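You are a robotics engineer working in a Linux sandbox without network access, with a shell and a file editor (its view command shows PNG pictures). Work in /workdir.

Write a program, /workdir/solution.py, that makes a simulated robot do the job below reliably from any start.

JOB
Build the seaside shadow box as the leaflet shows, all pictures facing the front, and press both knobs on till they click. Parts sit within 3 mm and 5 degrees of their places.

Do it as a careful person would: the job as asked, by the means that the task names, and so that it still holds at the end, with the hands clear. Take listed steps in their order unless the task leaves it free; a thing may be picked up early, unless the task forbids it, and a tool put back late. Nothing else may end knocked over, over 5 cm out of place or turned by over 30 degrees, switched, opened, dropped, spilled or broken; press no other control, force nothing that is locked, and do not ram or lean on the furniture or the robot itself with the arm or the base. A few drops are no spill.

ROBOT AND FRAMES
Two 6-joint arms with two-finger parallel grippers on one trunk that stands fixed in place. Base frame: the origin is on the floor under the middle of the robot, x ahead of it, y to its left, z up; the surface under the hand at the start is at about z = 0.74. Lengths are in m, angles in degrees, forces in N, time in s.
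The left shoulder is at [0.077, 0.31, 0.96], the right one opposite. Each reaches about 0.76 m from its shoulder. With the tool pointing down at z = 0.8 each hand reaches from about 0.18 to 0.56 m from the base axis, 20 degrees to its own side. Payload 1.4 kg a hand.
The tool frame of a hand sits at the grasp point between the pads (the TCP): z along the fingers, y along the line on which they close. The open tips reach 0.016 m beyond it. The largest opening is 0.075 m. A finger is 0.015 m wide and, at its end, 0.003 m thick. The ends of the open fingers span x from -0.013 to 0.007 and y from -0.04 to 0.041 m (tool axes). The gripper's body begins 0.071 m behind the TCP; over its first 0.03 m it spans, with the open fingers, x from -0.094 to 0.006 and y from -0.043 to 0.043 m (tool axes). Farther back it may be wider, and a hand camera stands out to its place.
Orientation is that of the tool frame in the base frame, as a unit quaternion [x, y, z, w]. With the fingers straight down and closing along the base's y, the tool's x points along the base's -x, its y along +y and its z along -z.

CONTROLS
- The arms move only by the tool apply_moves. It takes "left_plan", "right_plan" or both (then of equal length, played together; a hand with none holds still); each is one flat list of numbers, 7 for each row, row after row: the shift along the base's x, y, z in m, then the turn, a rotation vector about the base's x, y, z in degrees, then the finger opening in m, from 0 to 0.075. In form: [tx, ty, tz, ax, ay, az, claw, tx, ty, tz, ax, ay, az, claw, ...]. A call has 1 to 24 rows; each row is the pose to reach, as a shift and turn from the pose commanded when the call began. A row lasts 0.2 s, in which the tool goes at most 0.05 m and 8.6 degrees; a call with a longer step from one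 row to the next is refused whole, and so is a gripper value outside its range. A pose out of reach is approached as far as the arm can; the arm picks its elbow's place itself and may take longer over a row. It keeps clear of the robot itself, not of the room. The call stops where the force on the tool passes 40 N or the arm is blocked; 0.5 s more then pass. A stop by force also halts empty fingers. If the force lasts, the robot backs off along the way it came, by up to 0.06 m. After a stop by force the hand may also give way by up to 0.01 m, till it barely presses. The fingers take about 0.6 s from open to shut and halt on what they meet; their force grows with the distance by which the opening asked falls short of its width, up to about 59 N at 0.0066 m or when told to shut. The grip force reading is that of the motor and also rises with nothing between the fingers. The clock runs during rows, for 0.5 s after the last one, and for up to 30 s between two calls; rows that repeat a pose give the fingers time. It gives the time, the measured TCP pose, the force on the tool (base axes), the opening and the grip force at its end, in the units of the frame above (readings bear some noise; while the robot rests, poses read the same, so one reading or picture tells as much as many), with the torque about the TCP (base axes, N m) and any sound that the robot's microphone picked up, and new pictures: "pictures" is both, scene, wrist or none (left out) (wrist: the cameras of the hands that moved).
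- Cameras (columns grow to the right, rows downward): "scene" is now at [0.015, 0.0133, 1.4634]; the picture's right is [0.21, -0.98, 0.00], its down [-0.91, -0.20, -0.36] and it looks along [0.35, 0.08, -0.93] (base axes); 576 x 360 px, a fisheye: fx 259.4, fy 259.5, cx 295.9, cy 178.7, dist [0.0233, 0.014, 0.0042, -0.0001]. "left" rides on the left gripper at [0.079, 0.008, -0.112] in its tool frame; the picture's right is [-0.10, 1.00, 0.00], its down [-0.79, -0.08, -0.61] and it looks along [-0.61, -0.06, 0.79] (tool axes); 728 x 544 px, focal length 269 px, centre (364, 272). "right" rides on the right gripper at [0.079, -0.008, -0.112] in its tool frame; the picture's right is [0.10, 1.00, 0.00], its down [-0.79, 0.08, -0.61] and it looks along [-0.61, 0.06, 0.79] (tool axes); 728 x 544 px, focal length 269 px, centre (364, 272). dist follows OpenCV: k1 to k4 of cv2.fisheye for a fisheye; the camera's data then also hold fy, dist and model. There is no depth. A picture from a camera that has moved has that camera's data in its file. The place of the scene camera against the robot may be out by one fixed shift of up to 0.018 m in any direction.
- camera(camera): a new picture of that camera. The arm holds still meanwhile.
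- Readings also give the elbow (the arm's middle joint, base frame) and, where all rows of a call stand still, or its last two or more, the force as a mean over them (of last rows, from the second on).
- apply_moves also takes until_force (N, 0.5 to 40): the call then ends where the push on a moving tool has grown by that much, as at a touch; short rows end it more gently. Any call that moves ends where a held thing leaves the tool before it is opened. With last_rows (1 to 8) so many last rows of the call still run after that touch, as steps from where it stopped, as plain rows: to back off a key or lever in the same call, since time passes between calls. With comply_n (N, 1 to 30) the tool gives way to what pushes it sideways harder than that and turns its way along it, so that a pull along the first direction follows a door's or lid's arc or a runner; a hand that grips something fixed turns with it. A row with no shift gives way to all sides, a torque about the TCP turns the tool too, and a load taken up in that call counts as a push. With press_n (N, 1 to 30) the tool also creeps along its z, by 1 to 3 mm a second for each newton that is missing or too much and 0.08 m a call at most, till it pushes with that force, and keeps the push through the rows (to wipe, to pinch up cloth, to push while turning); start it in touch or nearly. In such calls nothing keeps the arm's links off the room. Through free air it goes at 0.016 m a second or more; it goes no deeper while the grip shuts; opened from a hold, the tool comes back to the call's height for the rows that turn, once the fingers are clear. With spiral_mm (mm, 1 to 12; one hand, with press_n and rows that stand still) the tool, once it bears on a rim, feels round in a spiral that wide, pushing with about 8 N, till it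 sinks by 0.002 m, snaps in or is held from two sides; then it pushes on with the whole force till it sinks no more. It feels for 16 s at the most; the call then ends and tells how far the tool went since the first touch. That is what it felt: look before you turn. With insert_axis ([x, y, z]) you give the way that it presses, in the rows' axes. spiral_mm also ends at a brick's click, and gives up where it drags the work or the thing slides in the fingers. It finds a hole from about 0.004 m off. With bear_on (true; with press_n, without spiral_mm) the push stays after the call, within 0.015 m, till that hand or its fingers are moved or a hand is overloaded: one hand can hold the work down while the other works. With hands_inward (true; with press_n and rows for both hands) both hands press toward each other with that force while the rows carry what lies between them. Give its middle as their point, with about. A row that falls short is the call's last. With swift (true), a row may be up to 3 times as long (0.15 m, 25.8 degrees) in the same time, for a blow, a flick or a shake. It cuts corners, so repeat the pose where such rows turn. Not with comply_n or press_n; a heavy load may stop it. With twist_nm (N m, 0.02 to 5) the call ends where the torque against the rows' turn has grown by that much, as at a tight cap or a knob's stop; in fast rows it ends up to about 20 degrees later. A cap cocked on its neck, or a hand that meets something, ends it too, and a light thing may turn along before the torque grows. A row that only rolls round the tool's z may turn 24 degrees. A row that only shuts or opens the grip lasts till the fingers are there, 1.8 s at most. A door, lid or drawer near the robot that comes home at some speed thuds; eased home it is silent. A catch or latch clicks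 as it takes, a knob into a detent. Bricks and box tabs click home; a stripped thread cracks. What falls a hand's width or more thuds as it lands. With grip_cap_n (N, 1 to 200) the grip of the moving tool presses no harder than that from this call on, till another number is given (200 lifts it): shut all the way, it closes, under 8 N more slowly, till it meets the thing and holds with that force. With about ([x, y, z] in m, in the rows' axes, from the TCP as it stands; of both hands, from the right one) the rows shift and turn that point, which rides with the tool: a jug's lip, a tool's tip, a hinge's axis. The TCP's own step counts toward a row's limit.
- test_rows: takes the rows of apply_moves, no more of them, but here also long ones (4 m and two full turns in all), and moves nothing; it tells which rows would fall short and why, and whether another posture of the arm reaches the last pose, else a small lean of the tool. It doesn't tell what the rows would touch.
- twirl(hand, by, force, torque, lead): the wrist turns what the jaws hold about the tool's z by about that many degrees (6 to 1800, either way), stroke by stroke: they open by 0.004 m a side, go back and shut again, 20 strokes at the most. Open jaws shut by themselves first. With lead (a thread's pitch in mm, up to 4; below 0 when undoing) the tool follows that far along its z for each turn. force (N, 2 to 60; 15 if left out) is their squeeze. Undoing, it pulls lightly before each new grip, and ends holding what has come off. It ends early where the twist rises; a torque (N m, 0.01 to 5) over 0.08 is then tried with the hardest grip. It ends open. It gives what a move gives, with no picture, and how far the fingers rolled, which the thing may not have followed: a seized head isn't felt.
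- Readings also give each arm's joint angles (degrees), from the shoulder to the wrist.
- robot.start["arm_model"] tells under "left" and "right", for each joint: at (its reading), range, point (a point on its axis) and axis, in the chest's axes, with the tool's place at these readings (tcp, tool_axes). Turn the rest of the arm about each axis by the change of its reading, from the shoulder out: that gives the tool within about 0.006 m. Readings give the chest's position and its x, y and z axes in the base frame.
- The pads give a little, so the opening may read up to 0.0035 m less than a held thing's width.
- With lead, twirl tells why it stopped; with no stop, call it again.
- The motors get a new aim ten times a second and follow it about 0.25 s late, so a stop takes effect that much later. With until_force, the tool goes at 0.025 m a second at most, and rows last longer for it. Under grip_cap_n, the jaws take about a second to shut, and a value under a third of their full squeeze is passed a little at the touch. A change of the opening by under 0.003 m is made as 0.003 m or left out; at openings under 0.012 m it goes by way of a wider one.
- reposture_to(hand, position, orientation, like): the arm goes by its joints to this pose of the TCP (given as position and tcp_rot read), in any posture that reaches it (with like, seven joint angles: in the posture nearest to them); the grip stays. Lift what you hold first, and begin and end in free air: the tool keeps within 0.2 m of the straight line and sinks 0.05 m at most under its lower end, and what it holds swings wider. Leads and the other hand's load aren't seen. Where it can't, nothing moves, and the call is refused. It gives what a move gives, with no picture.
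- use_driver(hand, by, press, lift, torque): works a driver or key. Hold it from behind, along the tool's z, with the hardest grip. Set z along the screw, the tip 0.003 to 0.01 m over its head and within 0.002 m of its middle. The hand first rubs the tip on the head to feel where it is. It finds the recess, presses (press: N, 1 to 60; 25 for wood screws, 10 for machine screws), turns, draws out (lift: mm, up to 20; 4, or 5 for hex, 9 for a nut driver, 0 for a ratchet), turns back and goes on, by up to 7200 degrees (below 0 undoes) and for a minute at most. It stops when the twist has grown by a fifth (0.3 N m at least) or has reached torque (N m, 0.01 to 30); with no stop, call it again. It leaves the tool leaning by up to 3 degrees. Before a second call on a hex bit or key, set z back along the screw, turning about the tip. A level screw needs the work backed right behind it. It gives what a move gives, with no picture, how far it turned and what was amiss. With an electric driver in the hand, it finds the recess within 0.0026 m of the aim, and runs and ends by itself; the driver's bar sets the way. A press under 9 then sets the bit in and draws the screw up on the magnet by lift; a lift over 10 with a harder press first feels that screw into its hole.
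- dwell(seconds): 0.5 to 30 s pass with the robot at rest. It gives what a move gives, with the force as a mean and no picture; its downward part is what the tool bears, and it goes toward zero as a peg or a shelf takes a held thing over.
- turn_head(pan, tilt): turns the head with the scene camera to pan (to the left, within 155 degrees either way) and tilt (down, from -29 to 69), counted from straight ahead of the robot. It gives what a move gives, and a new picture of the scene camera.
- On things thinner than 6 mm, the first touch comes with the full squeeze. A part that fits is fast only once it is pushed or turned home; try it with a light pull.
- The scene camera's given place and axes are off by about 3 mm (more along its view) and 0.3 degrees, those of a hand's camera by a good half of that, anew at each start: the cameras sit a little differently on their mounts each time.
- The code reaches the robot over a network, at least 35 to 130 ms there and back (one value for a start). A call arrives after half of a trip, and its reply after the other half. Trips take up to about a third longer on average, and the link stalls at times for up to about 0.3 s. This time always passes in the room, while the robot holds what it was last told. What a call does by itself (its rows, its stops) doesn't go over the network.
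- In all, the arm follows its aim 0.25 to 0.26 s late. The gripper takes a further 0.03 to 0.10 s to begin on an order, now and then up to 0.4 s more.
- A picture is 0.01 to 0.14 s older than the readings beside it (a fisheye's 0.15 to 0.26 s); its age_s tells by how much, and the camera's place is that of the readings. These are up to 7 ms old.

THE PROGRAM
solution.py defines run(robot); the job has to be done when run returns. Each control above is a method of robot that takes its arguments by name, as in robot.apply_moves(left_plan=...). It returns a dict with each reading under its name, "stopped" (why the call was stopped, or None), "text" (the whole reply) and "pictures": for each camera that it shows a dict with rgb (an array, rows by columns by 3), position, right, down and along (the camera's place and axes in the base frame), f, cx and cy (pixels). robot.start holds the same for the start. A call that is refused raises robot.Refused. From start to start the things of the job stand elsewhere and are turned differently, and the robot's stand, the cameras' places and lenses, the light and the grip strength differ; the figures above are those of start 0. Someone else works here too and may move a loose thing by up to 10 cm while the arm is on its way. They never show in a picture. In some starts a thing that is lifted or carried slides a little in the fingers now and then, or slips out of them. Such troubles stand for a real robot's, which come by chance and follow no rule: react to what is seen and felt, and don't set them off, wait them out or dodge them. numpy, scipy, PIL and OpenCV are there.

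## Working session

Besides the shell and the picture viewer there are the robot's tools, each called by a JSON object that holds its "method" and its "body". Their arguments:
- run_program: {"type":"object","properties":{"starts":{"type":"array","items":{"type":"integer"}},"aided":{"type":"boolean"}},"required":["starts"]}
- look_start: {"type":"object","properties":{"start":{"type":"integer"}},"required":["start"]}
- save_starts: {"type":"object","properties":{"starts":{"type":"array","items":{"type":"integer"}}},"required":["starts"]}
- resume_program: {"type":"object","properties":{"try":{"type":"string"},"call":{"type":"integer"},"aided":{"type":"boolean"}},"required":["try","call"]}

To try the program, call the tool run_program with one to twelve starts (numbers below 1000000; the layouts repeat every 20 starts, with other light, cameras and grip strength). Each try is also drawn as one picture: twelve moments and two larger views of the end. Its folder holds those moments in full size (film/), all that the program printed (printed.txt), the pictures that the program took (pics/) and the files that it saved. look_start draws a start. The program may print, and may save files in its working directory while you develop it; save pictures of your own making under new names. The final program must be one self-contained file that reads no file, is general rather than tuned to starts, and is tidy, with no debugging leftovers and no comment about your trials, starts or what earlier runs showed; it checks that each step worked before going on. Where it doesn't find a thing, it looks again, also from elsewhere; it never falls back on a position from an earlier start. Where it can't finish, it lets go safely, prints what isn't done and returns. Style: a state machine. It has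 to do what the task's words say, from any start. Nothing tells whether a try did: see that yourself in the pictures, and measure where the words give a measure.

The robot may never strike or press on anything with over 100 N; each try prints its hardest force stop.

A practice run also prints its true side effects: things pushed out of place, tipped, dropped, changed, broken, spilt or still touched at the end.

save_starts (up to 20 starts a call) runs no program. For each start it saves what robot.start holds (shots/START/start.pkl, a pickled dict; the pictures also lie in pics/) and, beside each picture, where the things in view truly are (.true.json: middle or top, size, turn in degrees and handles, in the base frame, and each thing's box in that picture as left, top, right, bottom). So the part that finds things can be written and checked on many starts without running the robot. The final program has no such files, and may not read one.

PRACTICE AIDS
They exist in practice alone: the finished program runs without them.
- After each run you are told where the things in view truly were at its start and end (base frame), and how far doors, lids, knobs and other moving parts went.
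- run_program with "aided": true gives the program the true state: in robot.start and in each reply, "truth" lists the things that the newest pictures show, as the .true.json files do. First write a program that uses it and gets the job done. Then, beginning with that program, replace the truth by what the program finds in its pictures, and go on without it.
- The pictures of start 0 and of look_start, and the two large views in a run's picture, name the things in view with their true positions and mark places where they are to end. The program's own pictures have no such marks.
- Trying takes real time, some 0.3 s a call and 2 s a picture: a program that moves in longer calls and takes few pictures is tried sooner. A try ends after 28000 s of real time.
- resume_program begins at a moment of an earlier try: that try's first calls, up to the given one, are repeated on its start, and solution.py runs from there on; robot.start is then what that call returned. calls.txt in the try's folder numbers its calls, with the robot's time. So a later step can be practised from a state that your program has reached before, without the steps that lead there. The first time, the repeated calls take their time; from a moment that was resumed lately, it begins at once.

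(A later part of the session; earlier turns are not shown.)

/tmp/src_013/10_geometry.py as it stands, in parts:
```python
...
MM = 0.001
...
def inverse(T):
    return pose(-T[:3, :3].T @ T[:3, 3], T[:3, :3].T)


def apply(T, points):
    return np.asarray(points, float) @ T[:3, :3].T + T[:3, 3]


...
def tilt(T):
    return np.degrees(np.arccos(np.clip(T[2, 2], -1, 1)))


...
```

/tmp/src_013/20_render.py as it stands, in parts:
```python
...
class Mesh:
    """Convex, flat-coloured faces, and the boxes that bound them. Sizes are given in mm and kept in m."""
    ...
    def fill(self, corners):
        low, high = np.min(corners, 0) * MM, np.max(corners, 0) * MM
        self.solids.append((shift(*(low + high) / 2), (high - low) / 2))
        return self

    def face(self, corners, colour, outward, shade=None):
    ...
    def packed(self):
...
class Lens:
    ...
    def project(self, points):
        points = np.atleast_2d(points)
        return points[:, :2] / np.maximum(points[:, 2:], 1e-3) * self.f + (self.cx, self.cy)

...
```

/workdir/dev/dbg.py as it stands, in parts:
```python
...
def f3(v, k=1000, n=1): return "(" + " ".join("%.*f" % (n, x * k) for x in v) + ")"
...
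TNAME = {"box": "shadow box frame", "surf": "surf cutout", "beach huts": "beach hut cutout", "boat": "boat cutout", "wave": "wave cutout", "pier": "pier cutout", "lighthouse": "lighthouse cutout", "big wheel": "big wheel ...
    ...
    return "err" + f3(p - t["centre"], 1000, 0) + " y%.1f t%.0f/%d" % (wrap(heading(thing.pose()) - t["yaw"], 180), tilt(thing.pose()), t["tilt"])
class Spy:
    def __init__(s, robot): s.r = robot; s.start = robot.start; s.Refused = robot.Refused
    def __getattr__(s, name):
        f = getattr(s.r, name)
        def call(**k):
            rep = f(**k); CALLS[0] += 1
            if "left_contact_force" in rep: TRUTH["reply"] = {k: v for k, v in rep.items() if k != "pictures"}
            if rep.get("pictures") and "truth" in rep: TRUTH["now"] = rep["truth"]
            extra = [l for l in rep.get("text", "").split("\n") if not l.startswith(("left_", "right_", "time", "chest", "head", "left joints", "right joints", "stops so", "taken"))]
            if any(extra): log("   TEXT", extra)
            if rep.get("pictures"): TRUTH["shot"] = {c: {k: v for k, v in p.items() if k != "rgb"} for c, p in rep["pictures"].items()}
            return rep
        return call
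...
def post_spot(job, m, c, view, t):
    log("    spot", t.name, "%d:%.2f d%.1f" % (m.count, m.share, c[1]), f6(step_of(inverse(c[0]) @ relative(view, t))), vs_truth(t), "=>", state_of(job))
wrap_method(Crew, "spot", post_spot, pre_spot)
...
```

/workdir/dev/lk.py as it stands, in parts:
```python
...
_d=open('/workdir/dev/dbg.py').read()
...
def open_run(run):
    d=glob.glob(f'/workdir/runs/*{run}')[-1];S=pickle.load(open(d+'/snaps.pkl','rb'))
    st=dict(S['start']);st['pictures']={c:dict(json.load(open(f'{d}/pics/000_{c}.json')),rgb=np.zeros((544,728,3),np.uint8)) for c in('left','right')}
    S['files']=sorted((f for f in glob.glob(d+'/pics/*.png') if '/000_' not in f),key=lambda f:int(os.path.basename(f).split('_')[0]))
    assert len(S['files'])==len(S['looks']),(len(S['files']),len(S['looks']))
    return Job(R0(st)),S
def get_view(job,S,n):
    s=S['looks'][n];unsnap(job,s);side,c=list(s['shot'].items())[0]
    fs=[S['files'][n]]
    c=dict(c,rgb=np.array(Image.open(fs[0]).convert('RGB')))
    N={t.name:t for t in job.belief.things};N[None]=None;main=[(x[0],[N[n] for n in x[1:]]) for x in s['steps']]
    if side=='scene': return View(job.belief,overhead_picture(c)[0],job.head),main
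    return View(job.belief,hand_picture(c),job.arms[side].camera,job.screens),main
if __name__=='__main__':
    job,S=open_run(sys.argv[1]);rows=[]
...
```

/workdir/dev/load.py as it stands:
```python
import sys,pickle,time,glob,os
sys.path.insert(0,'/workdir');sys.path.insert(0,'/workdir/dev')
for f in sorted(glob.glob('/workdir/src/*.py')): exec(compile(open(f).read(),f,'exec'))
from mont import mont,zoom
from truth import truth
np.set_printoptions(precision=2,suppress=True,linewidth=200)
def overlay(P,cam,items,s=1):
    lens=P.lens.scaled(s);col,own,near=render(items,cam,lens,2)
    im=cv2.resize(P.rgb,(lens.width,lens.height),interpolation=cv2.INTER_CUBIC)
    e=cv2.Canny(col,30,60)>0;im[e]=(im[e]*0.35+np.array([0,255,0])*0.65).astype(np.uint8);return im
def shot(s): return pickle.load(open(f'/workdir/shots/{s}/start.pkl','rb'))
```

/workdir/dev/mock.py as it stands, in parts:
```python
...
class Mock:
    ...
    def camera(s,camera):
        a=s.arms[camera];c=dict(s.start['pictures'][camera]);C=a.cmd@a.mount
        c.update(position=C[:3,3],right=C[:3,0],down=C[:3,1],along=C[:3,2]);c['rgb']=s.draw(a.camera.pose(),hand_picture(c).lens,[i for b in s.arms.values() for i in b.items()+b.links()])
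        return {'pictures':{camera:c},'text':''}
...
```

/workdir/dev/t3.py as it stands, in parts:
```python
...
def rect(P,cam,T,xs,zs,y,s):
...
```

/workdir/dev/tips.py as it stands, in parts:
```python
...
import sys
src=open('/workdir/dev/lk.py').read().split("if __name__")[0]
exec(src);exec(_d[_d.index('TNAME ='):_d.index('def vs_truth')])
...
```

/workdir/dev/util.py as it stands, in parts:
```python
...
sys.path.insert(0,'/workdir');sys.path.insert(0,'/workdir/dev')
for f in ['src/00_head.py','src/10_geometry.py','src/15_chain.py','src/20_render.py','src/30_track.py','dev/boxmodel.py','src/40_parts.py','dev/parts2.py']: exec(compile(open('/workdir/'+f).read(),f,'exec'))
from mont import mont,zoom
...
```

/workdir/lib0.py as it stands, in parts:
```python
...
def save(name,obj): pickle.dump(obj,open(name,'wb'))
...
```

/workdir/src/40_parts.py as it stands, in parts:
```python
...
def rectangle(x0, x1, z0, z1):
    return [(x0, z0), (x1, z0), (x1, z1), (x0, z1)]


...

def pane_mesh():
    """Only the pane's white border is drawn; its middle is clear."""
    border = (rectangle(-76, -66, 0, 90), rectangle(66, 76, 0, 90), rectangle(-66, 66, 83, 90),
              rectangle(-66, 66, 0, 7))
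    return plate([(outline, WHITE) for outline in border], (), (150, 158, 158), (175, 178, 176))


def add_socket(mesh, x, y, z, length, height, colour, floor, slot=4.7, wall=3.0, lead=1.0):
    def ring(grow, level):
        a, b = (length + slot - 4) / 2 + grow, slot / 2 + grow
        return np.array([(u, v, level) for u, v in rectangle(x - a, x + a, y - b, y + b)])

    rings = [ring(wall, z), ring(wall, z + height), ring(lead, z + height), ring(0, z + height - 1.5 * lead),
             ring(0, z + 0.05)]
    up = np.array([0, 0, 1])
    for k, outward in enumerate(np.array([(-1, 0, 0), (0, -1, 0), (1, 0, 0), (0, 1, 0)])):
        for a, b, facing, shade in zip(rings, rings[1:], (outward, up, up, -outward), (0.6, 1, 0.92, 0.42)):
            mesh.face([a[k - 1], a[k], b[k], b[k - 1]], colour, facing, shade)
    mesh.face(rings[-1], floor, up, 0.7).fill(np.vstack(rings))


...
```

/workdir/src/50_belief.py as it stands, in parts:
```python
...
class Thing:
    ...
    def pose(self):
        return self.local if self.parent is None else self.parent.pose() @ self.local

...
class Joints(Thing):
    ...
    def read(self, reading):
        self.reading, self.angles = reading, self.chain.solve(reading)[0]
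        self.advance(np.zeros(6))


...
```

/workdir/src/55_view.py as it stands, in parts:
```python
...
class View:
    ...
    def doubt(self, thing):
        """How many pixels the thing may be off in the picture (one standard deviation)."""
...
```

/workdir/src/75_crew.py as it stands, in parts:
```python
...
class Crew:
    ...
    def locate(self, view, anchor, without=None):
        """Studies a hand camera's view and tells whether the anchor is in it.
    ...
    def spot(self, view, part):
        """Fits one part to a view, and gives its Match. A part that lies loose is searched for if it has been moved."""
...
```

View /workdir/v/a.png

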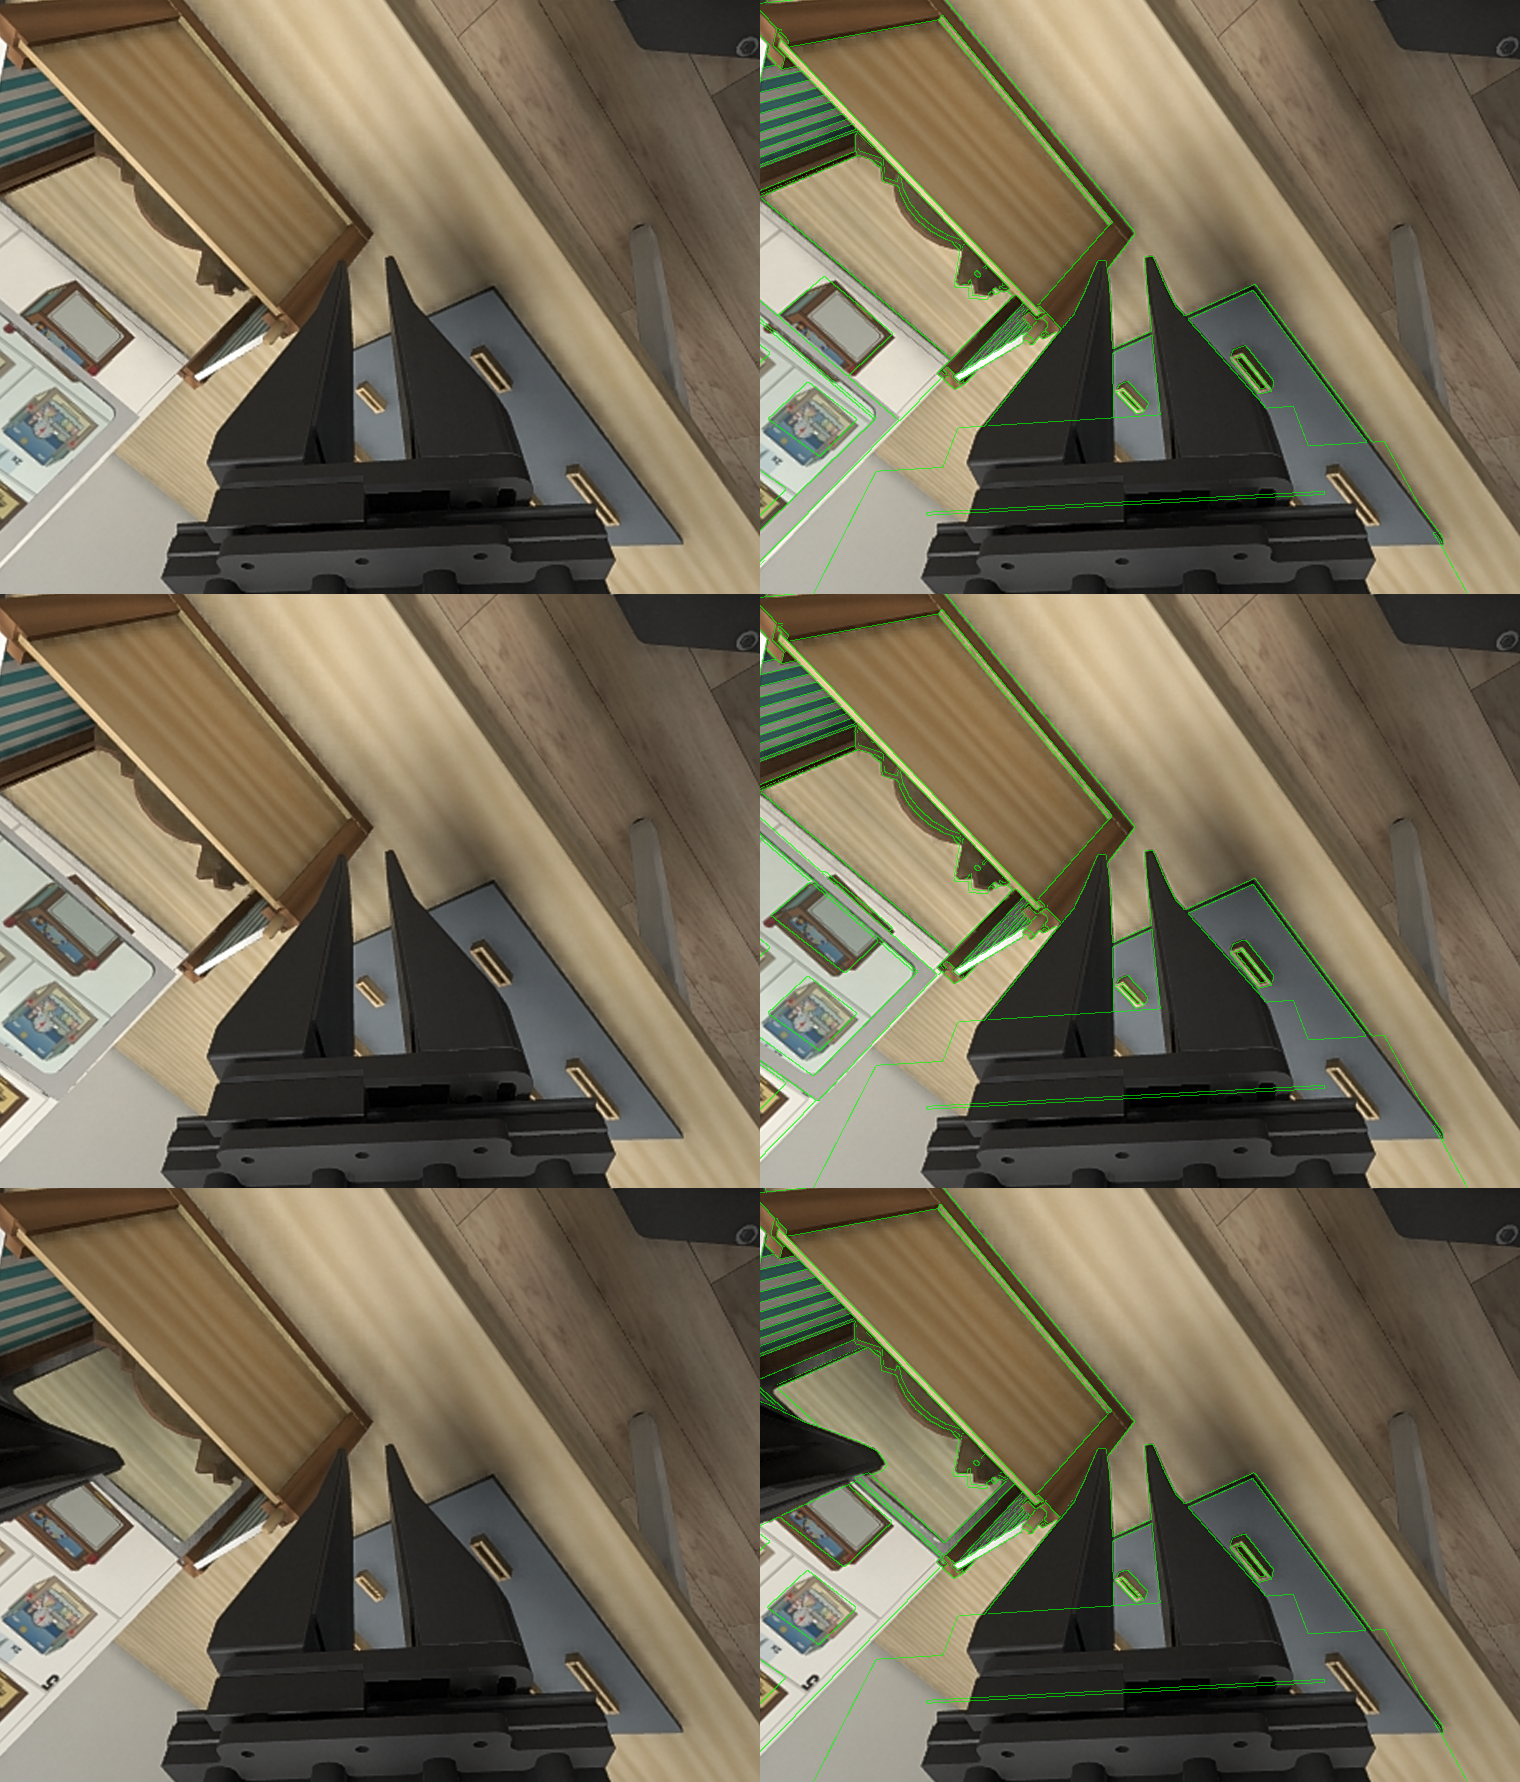

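```bash
cd /workdir && python3 dev/lk.py 018_start1 126,127 20,220,280,480 && cp v/a.png v/b.png && python3 dev/lk.py 018_start2 115,116,117 100,60,620,420 && grep -n "pane" runs/018_start2/log.txt | tail -22
```

```text
126 [np.True_, {'count': 500, 'share': 0.5452922582626343, 'seen': True, 'clear': False, 'missing': False}]
127 [np.True_, {'count': 500, 'share': 0.5787844061851501, 'seen': True, 'clear': True, 'missing': False}]
115 [np.True_, {'count': 500, 'share': 0.21845275163650513, 'seen': False, 'clear': False, 'missing': True}]
116 [np.True_, {'count': 500, 'share': 0.46193841099739075, 'seen': True, 'clear': False, 'missing': False}]
117 [np.True_, {'count': 500, 'share': 0.39964234828948975, 'seen': False, 'clear': False, 'missing': True}]
549: 467  776 STATE release pane 
552: 469  779 STATE inspect pane 
554: 470  780     spot pane 500:0.61 d2.5 (-0.1 -0.5 -0.3)(-1.2 -0.1 0.2) err(-2 -3 -1) y0.0 t1/0 => (-0.1 -0.4 -0.3)(-1.2 -0.1 0.2)
556: 471  782     spot pane 470:0.40 d1.0 (-0.1 0.1 -0.1)(0.1 0.1 0.4) err(-2 -3 -1) y0.3 t1/0 => (-0.2 -0.3 -0.4)(-1.2 -0.0 0.5)
559: 474  787   look#123R panel board  500:0.98:0.87 d2.8 (2.1 -1.2 -0.5)(-0.3 -0.5 0.0) err(-3 -3 -1) y-0.7 t0/0 BAD:pane 64:0.38
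563: 476  789   look#124R panel board  500:0.98:0.91 d1.4 (-0.2 -0.4 0.4)(-0.1 -0.1 0.1) err(-3 -3 -1) y-0.7 t0/0 
570: 482  803   look#125R box  500:0.88:0.86 d2.8 (0.4 -2.4 0.9)(-0.5 -0.2 -0.0) err(-3 -2 -0) y-0.1 t0/0 BAD:pane 500:0.37
572: 485  813   look#126R box  500:0.89:0.87 d0.4 (0.0 0.0 0.1)(0.0 -0.0 0.0) err(-3 -2 -0) y-0.1 t0/0 BAD:pane 500:0.37
578: 487  816   look#127R box  500:0.79:0.83 d0.9 (-0.4 0.4 0.0)(-0.1 0.0 -0.2) err(-3 -2 -0) y-0.1 t0/0 BAD:pane 376:0.14
586: 492  828   look#128R box  500:0.78:0.81 d2.6 (0.6 -0.4 0.2)(0.0 -0.1 0.1) err(-3 -2 -0) y-0.1 t0/0 BAD:pane 428:0.11
592: 495  832   look#129R box  500:0.79:0.84 d2.2 (-0.3 -0.4 0.5)(-0.1 0.1 0.1) err(-3 -2 -0) y-0.1 t0/0 BAD:pane 335:0.09
596: 498  838   look#130R panel board  500:1.00:0.98 d2.9 (4.3 -0.5 0.1)(-0.2 -1.2 -0.1) err(-3 -3 -1) y-0.7 t0/0 
600: 501  840   look#131R panel board  500:0.97:0.96 d1.3 (0.8 -0.0 0.2)(-0.1 -0.2 0.0) err(-3 -3 -1) y-0.7 t0/0 
607: 507  854   look#132R box  500:0.57:0.78 d3.6 (-0.2 -2.7 0.1)(-0.7 -0.2 0.1) err(-2 -2 -0) y-0.1 t0/0 BAD:pane 296:0.11
608: 508  856   look#133R box  500:0.57:0.78 d0.3 (-0.0 -0.0 0.1)(-0.0 -0.0 -0.0) err(-2 -2 -0) y-0.1 t0/0 BAD:pane 293:0.09
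614: 510  858   look#134R box  500:0.56:0.76 d0.9 (-0.0 0.2 -0.2)(-0.0 -0.0 -0.2) err(-2 -2 -0) y-0.1 t0/0 BAD:pane 302:0.12
624: 518  878   look#135R box  500:0.55:0.78/500:0.55:0.78/500:0.55:0.78 d2.6 (-0.0 -0.1 0.4)(-0.1 -0.1 -0.0) err(-2 -2 -0) y-0.1 t0/0 BAD:panel board 303:0.38,pane 318:0.14
636: 525  895   look#136R box  500:0.59:0.78 d2.2 (0.2 -0.4 0.5)(-0.1 -0.0 0.0) err(-2 -2 -0) y-0.2 t0/0 BAD:pane 290:0.08
640: 528  900   look#137R panel board  500:1.00:0.83 d3.0 (2.5 -1.5 -0.4)(-0.5 -1.1 -0.1) err(-4 -4 -1) y-0.8 t0/0 
644: 530  902   look#138R panel board  500:0.98:0.98 d1.2 (-0.6 -0.2 -0.1)(-0.0 -0.1 0.2) err(-4 -4 -1) y-0.7 t0/0 
668: 548  929   look#142R box  500:0.88:0.86 d1.7 (0.6 0.1 -0.1)(0.0 -0.0 0.0) err(-2 -2 -0) y-0.1 t0/0 BAD:surf 34:0.25,beach huts 92:0.30,sky 195:0.19,pane 20:0.34
681: 556  940   look#143R box  500:0.85:0.84 d1.6 (0.1 -0.8 0.2)(-0.1 -0.0 0.1) err(-2 -2 -0) y-0.0 t0/0 BAD:sky 177:0.16,pane 28:0.16
```

View /workdir/v/b.png

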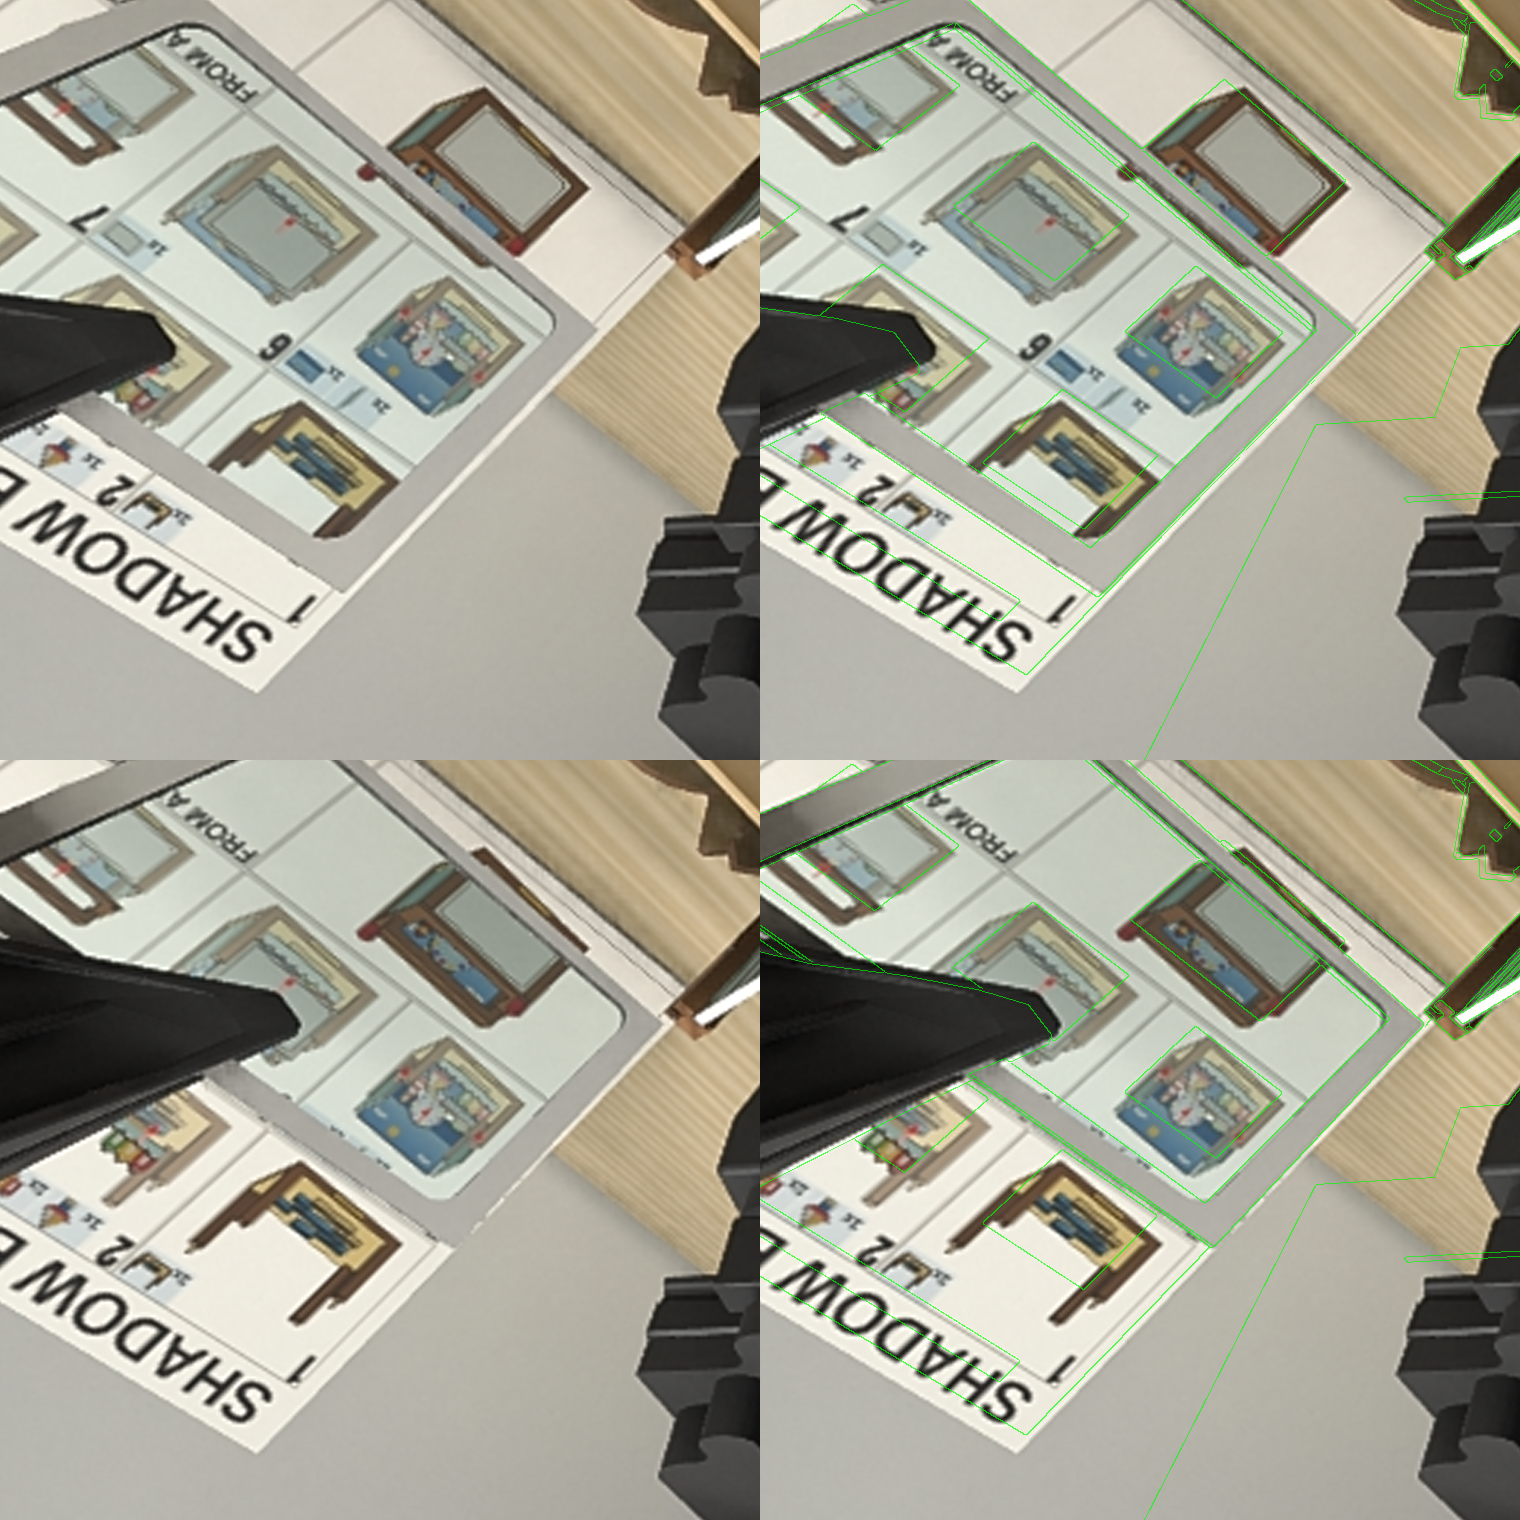

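View /workdir/v/a.png

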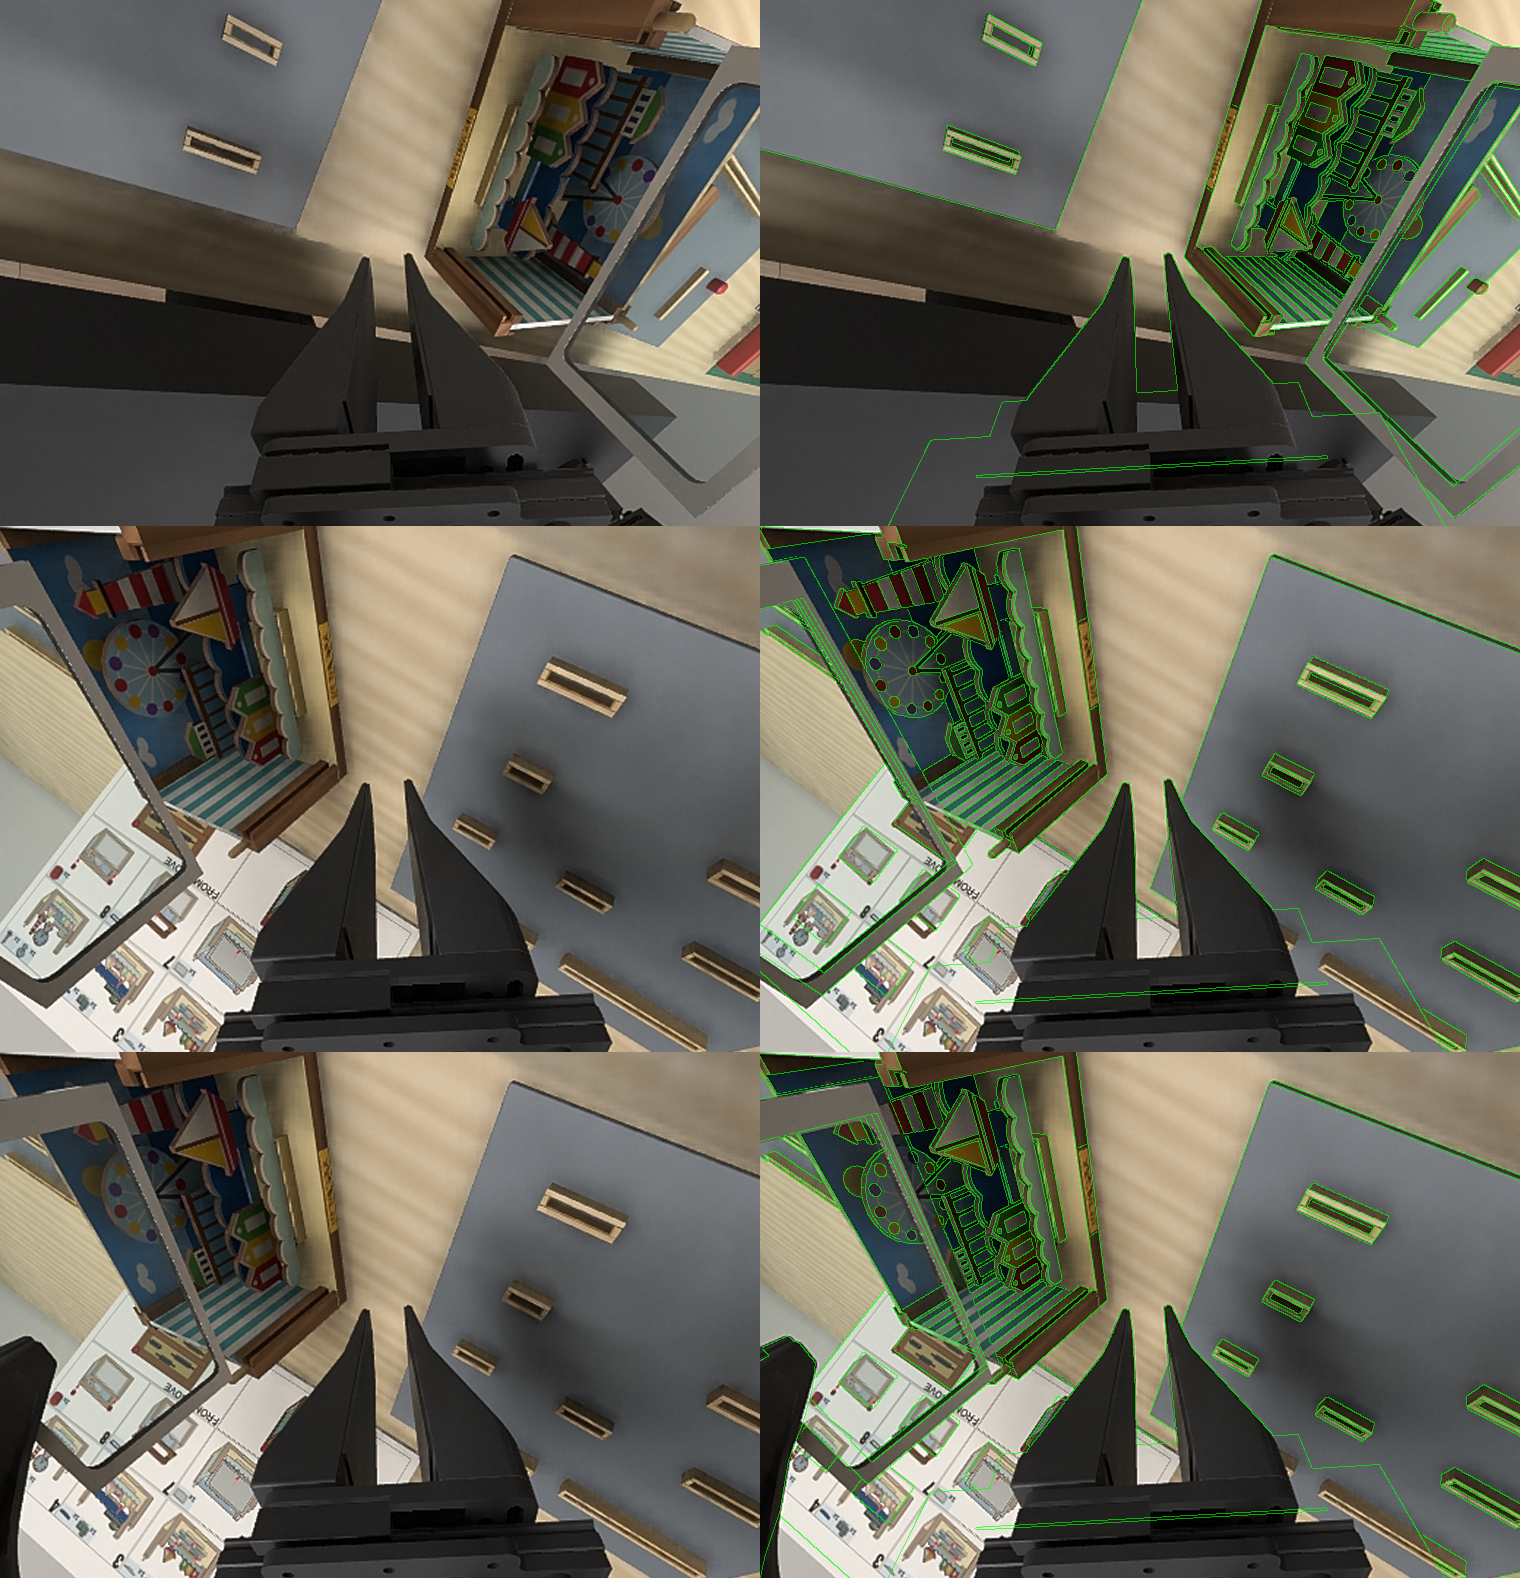

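```bash
cd /workdir && cat > dev/rect.py <<'EOF'
"""usage: rect.py PART RUN:LOOK ... : the part's near face, rectified at its nominal pose (holder or seat)"""
import sys
exec(open('/workdir/dev/lk.py').read().split("if __name__")[0])
rows=[]
for a in sys.argv[2:]:
    run,n=a.split(':');job,S=open_run(run);v,main=get_view(job,S,int(n))
    p=[t for t in job.kit.parts if t.name==sys.argv[1]][0]
    f,arg=main[0];job.locate(v,arg[0],p)
    P=p.pose()
    if p.parent is job.kit.box: P=job.kit.box.pose()@p.seat
    elif p.parent is p.board: P=p.board.pose()@p.holder
    C=v.camera.pose();c=apply(inverse(P),C[:3,3]);side=np.sign(c[1]);k=4.4
    X,Z=np.meshgrid(np.arange(-86,86,1/k),np.arange(98,-8,-1/k))
    pts=np.c_[X.ravel(),np.full(X.size,2*side),Z.ravel()]*MM
    px=v.picture.lens.project(apply(inverse(C)@P,pts)).astype(np.float32)
    im=cv2.remap(v.picture.rgb,px[:,0].reshape(X.shape),px[:,1].reshape(X.shape),cv2.INTER_CUBIC)
    im=(255*(im/255.)**0.75).astype(np.uint8)
    for x in (-76,-66,66,76):
        for z in (0,7,45,83,90): cv2.circle(im,(int((x+86)*k),int((98-z)*k)),1,(255,0,0),-1)
    for x in (-30,0,30):
        for z in (0,7,83,90): cv2.circle(im,(int((x+86)*k),int((98-z)*k)),1,(255,0,0),-1)
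    cv2.putText(im,a+' cam %s'%(c*1000).round(),(5,14),0,0.5,(255,255,0),1)
    rows.append(im)
while len(rows)%2: rows.append(rows[0]*0)
Image.fromarray(np.vstack([np.hstack(rows[i:i+2]) for i in range(0,len(rows),2)])).save('/workdir/v/a.png')
EOF
for r in 1 2 6; do grep -n -A5 "STATE inspect pane" runs/018_start$r/log.txt | grep look; grep -A4 "STATE pick sky" runs/018_start$r/log.txt | grep look; done
python3 dev/rect.py pane 018_start2:121 018_start6:131 018_start1:1 018_start2:1 018_start1:113 018_start1:131
```

```text
595- 506  910   look#131L box  500:0.98:0.91 d1.2 (0.0 -0.2 0.0)(-0.0 0.0 -0.0) err(3 4 -0) y0.5 t0/0 BAD:boat 32:0.09,lighthouse 61:0.08,big wheel 118:0.07
597- 507  911   look#132R box  500:0.85:0.67 d1.6 (0.0 -0.0 0.7)(0.0 -0.1 0.0) err(3 4 -0) y0.4 t0/0 BAD:boat 214:0.12,pier 500:0.37,lighthouse 424:0.15,big wheel 500:0.11
 422  758   look#113R panel board  500:0.86:0.69 d3.1 (5.2 3.0 1.8)(0.3 -0.7 -0.1) err(4 4 -1) y0.1 t0/0 BAD:pane 489:0.33
553- 470  780   look#121L box  500:0.93:0.94 d1.4 (0.1 0.4 -0.0)(0.0 -0.0 -0.0) err(-2 -3 -0) y-0.2 t0/0 
555- 471  782   look#122R box  500:0.88:0.95 d1.6 (0.1 -0.8 0.2)(-0.1 -0.0 0.1) err(-3 -3 -0) y-0.1 t0/0 
 386  643   look#102R panel board  500:0.85:0.70 d3.2 (3.3 3.3 0.4)(0.4 -0.8 0.1) err(-3 -3 -1) y-0.6 t0/0 
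587- 473  816   look#131L box  500:0.87:0.91 d1.4 (0.1 -0.1 0.0)(-0.0 0.0 -0.1) err(2 3 -0) y0.3 t0/0 
589- 474  817   look#132R box  500:0.76:0.73 d1.8 (0.1 0.4 0.1)(-0.0 0.0 0.0) err(2 3 -0) y0.3 t0/0 BAD:pier 500:0.32,big wheel 500:0.11
 398  689   look#113R panel board  500:0.80:0.63 d3.2 (4.6 2.5 3.2)(0.3 -0.2 -0.4) err(2 1 -1) y-0.2 t0/0 BAD:pane 500:0.18
```

View /workdir/v/a.png

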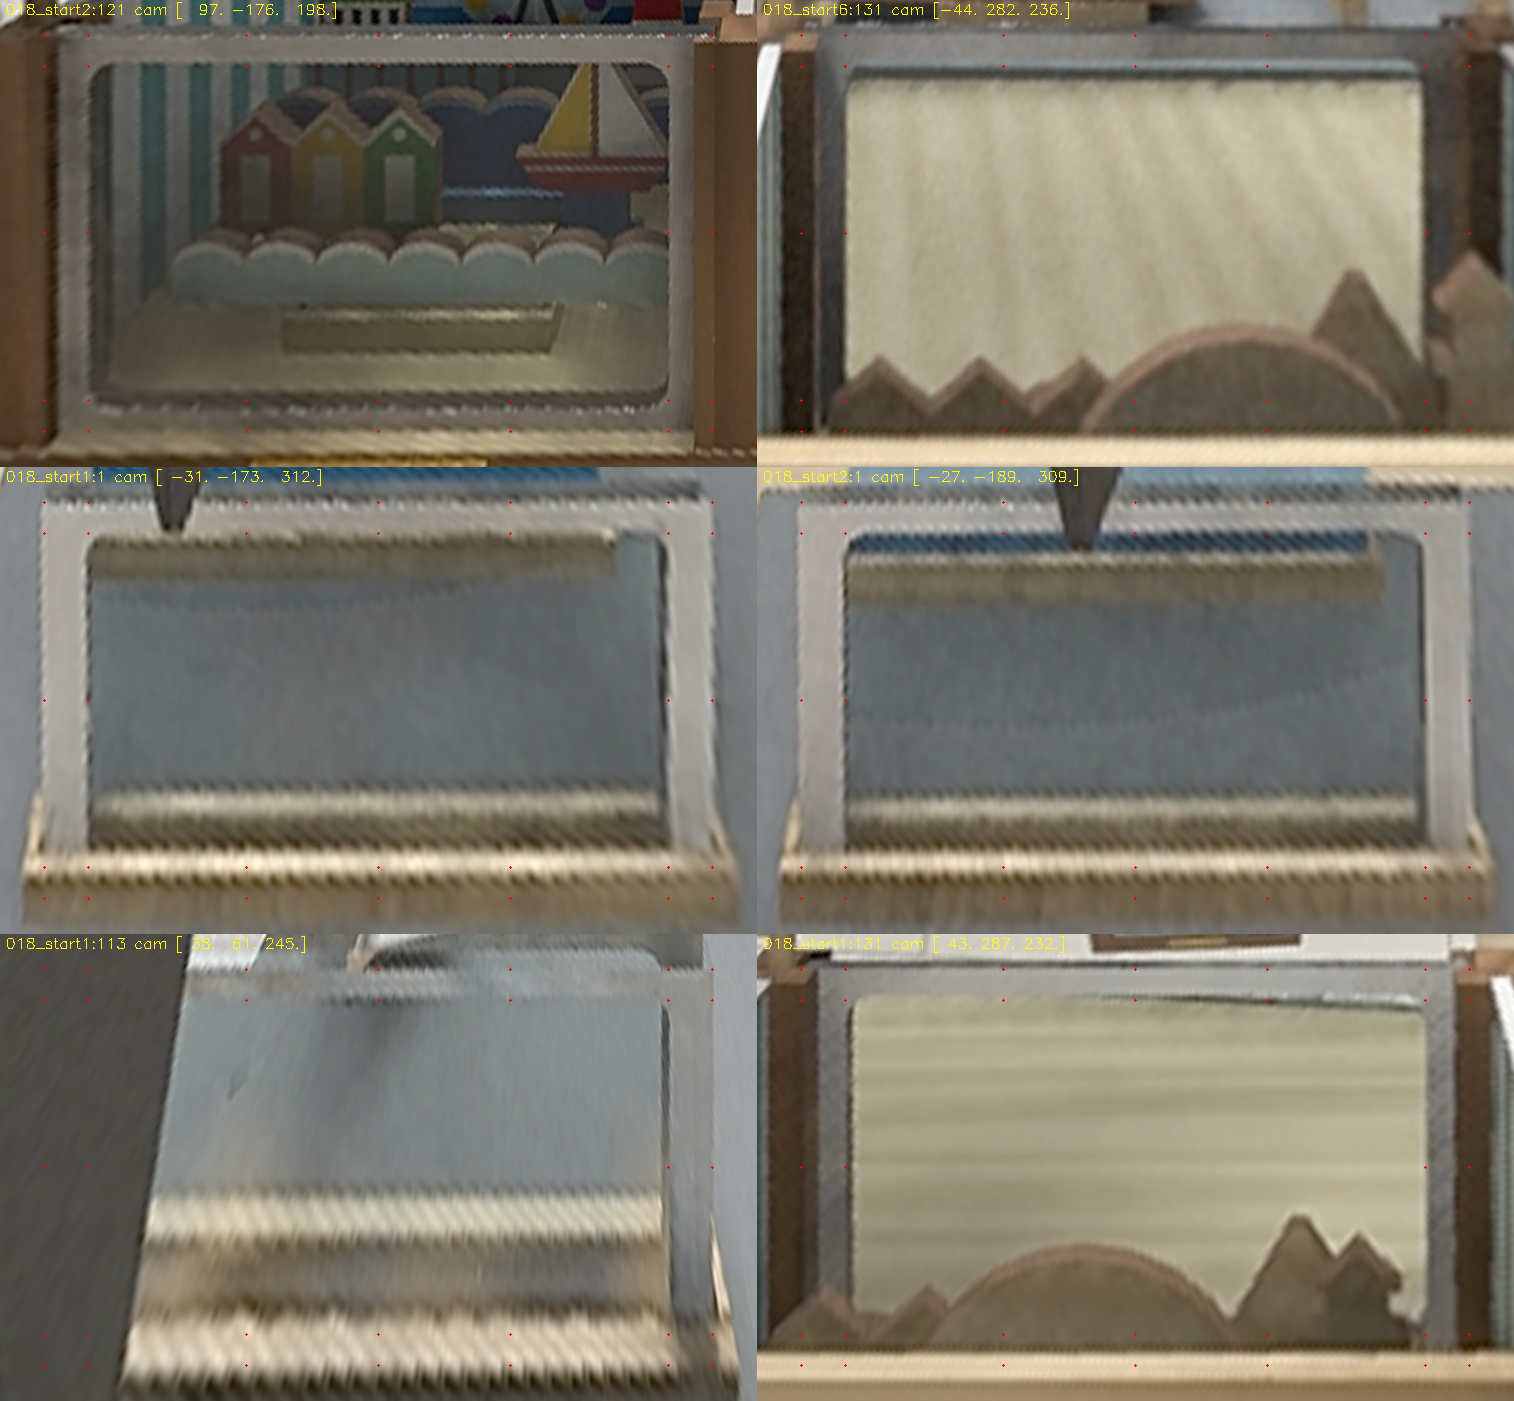

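```bash
cd /workdir && python3 - <<'EOF'
import re
s=open('src/40_parts.py').read()
a=s.index('def pane_mesh():');b=s.index('def add_socket')
s=s[:a]+'''def pane_mesh():
    """Only the border that is printed on both faces is drawn; through the glass it looks dark."""
    border = [rectangle(-76, -66, 0, 90), rectangle(66, 76, 0, 90), rectangle(-66, 66, 83.2, 90),
              rectangle(-66, 66, 0, 4.6)]
    border += [[(66 * s, z), (62.8 * s, z), (66 * s, z + rise)] for s in (-1, 1) for z, rise in ((4.6, 3.2), (83.2, -3.2))]
    mesh = Mesh().fill([(-76, -2, 0), (76, 2, 90)])
    for outline, side in itertools.product(border, (-1, 1)):
        corners = [(x, 2 * side, z) for x, z in outline]
        mesh.face(corners, (215, 210, 208), (0, side, 0)).face(corners, (105, 110, 110), (0, -side, 0))
    return mesh


'''+s[b:]
open('src/40_parts.py','w').write(s)
EOF
cat dev/load.py
cat > dev/refit.py <<'EOF'
"""usage: refit.py PART RUN.. : refits every logged spot of a part, printing the share and the error against the truth"""
import sys
exec(open('/workdir/dev/lk.py').read().split("if __name__")[0]);exec(_d[_d.index('TNAME ='):_d.index('class Spy')]);TRUTH={}
def true_err(t):
    c=[x for x in TRUTH['now'] or [] if x['name']==TNAME.get(t.name,t.name)]
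    if not c: return np.full(3,np.nan)
    k=t.mesh.packed().corners;p=apply(t.pose(),(k.min(0)+k.max(0))/2)
    return min((p-x['centre'] for x in c),key=np.linalg.norm)
for run in sys.argv[2:]:
    job,S=open_run(run);print('==',run)
    for n,s in enumerate(S['looks']):
        if ('spot',sys.argv[1]) in s['steps']:
            v,main=get_view(job,S,n);TRUTH['now']=s['truth'];p=main[-1][1][0]
            for f,a in main[:-1]: getattr(job,f)(v,*a)
            e0=true_err(p)-true_err(job.kit.box);d=v.doubt(p);m=job.spot(v,p)
            print(n,list(s['shot'])[0],p.parent and p.parent.name,'%d:%.2f d%.1f'%(m.count,m.share,d),f3(e0),'->',f3(true_err(p)-true_err(job.kit.box)),'tilt %.1f'%tilt(p.pose()))
EOF
python3 dev/refit.py pane 018_start1 018_start2 018_start6
```

```text
import sys,pickle,time,glob,os
sys.path.insert(0,'/workdir');sys.path.insert(0,'/workdir/dev')
for f in sorted(glob.glob('/workdir/src/*.py')): exec(compile(open(f).read(),f,'exec'))
from mont import mont,zoom
from truth import truth
np.set_printoptions(precision=2,suppress=True,linewidth=200)
def overlay(P,cam,items,s=1):
    lens=P.lens.scaled(s);col,own,near=render(items,cam,lens,2)
    im=cv2.resize(P.rgb,(lens.width,lens.height),interpolation=cv2.INTER_CUBIC)
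    e=cv2.Canny(col,30,60)>0;im[e]=(im[e]*0.35+np.array([0,255,0])*0.65).astype(np.uint8);return im
def shot(s): return pickle.load(open(f'/workdir/shots/{s}/start.pkl','rb'))
== 018_start1
126 left hand 500:0.58 d9.9 (4.2 1.2 3.4) -> (3.5 1.2 -0.3) tilt 0.1
127 left hand 500:0.60 d1.3 (2.3 1.3 -2.1) -> (2.0 0.7 -1.1) tilt 0.6
128 right hand 500:0.75 d0.8 (0.3 -0.1 -1.8) -> (0.5 -0.0 -1.9) tilt 0.6
129 left hand 420:0.81 d2.0 (0.1 1.1 -3.1) -> (-1.8 1.3 -0.9) tilt 0.7
130 right hand 500:0.43 d1.1 (-0.3 -0.1 -3.4) -> (-0.0 -0.1 -3.3) tilt 0.3
131 left box 500:0.97 d1.6 (0.3 0.5 -0.3) -> (-0.4 0.9 0.7) tilt 0.8
132 right box 500:0.56 d1.5 (0.3 0.7 1.1) -> (-0.0 0.6 1.4) tilt 0.5
== 018_start2
115 left hand 500:0.66 d12.2 (0.1 -0.7 -1.2) -> (0.5 -1.0 -1.0) tilt 1.9
116 left hand 500:0.71 d12.6 (1.1 -0.7 -1.2) -> (1.1 -0.6 -0.5) tilt 1.0
117 left hand 500:0.45 d1.3 (-0.5 0.4 -6.7) -> (-0.2 0.1 -7.1) tilt 0.3
118 right hand 500:0.45 d1.0 (-0.3 -0.3 -6.7) -> (-0.1 -0.3 -6.8) tilt 0.7
119 left hand 500:0.57 d2.7 (-0.7 -1.3 -6.0) -> (1.4 -2.0 -2.7) tilt 1.6
120 right hand 500:0.56 d2.9 (-0.1 -1.1 -6.2) -> (0.2 -1.3 -6.2) tilt 1.8
121 left box 500:0.89 d2.5 (0.6 0.2 -0.3) -> (0.7 0.2 -0.1) tilt 0.2
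122 right box 245:0.19 d0.9 (0.9 -0.3 -0.6) -> (0.9 -0.3 -0.6) tilt 1.1
== 018_start6
126 left hand 500:0.78 d11.9 (0.9 -0.4 -0.9) -> (0.7 -0.5 -0.5) tilt 0.9
127 left hand 500:0.79 d1.3 (0.6 -0.7 -1.9) -> (0.5 -0.8 -1.4) tilt 0.9
128 right hand 500:0.66 d0.9 (0.4 -0.8 -0.1) -> (0.4 -0.8 -0.1) tilt 0.6
129 left hand 500:0.74 d2.3 (-0.5 -0.6 -0.6) -> (-0.6 0.6 -0.3) tilt 0.4
130 right hand 478:0.33 d1.0 (-0.3 -0.5 -0.5) -> (-0.3 -0.5 -0.5) tilt 0.1
131 left box 500:0.78 d2.3 (0.2 -0.3 0.3) -> (0.3 1.4 1.7) tilt 1.9
132 right box 500:0.21 d1.9 (0.3 1.3 1.6) -> (0.3 1.3 1.6) tilt 1.9
```

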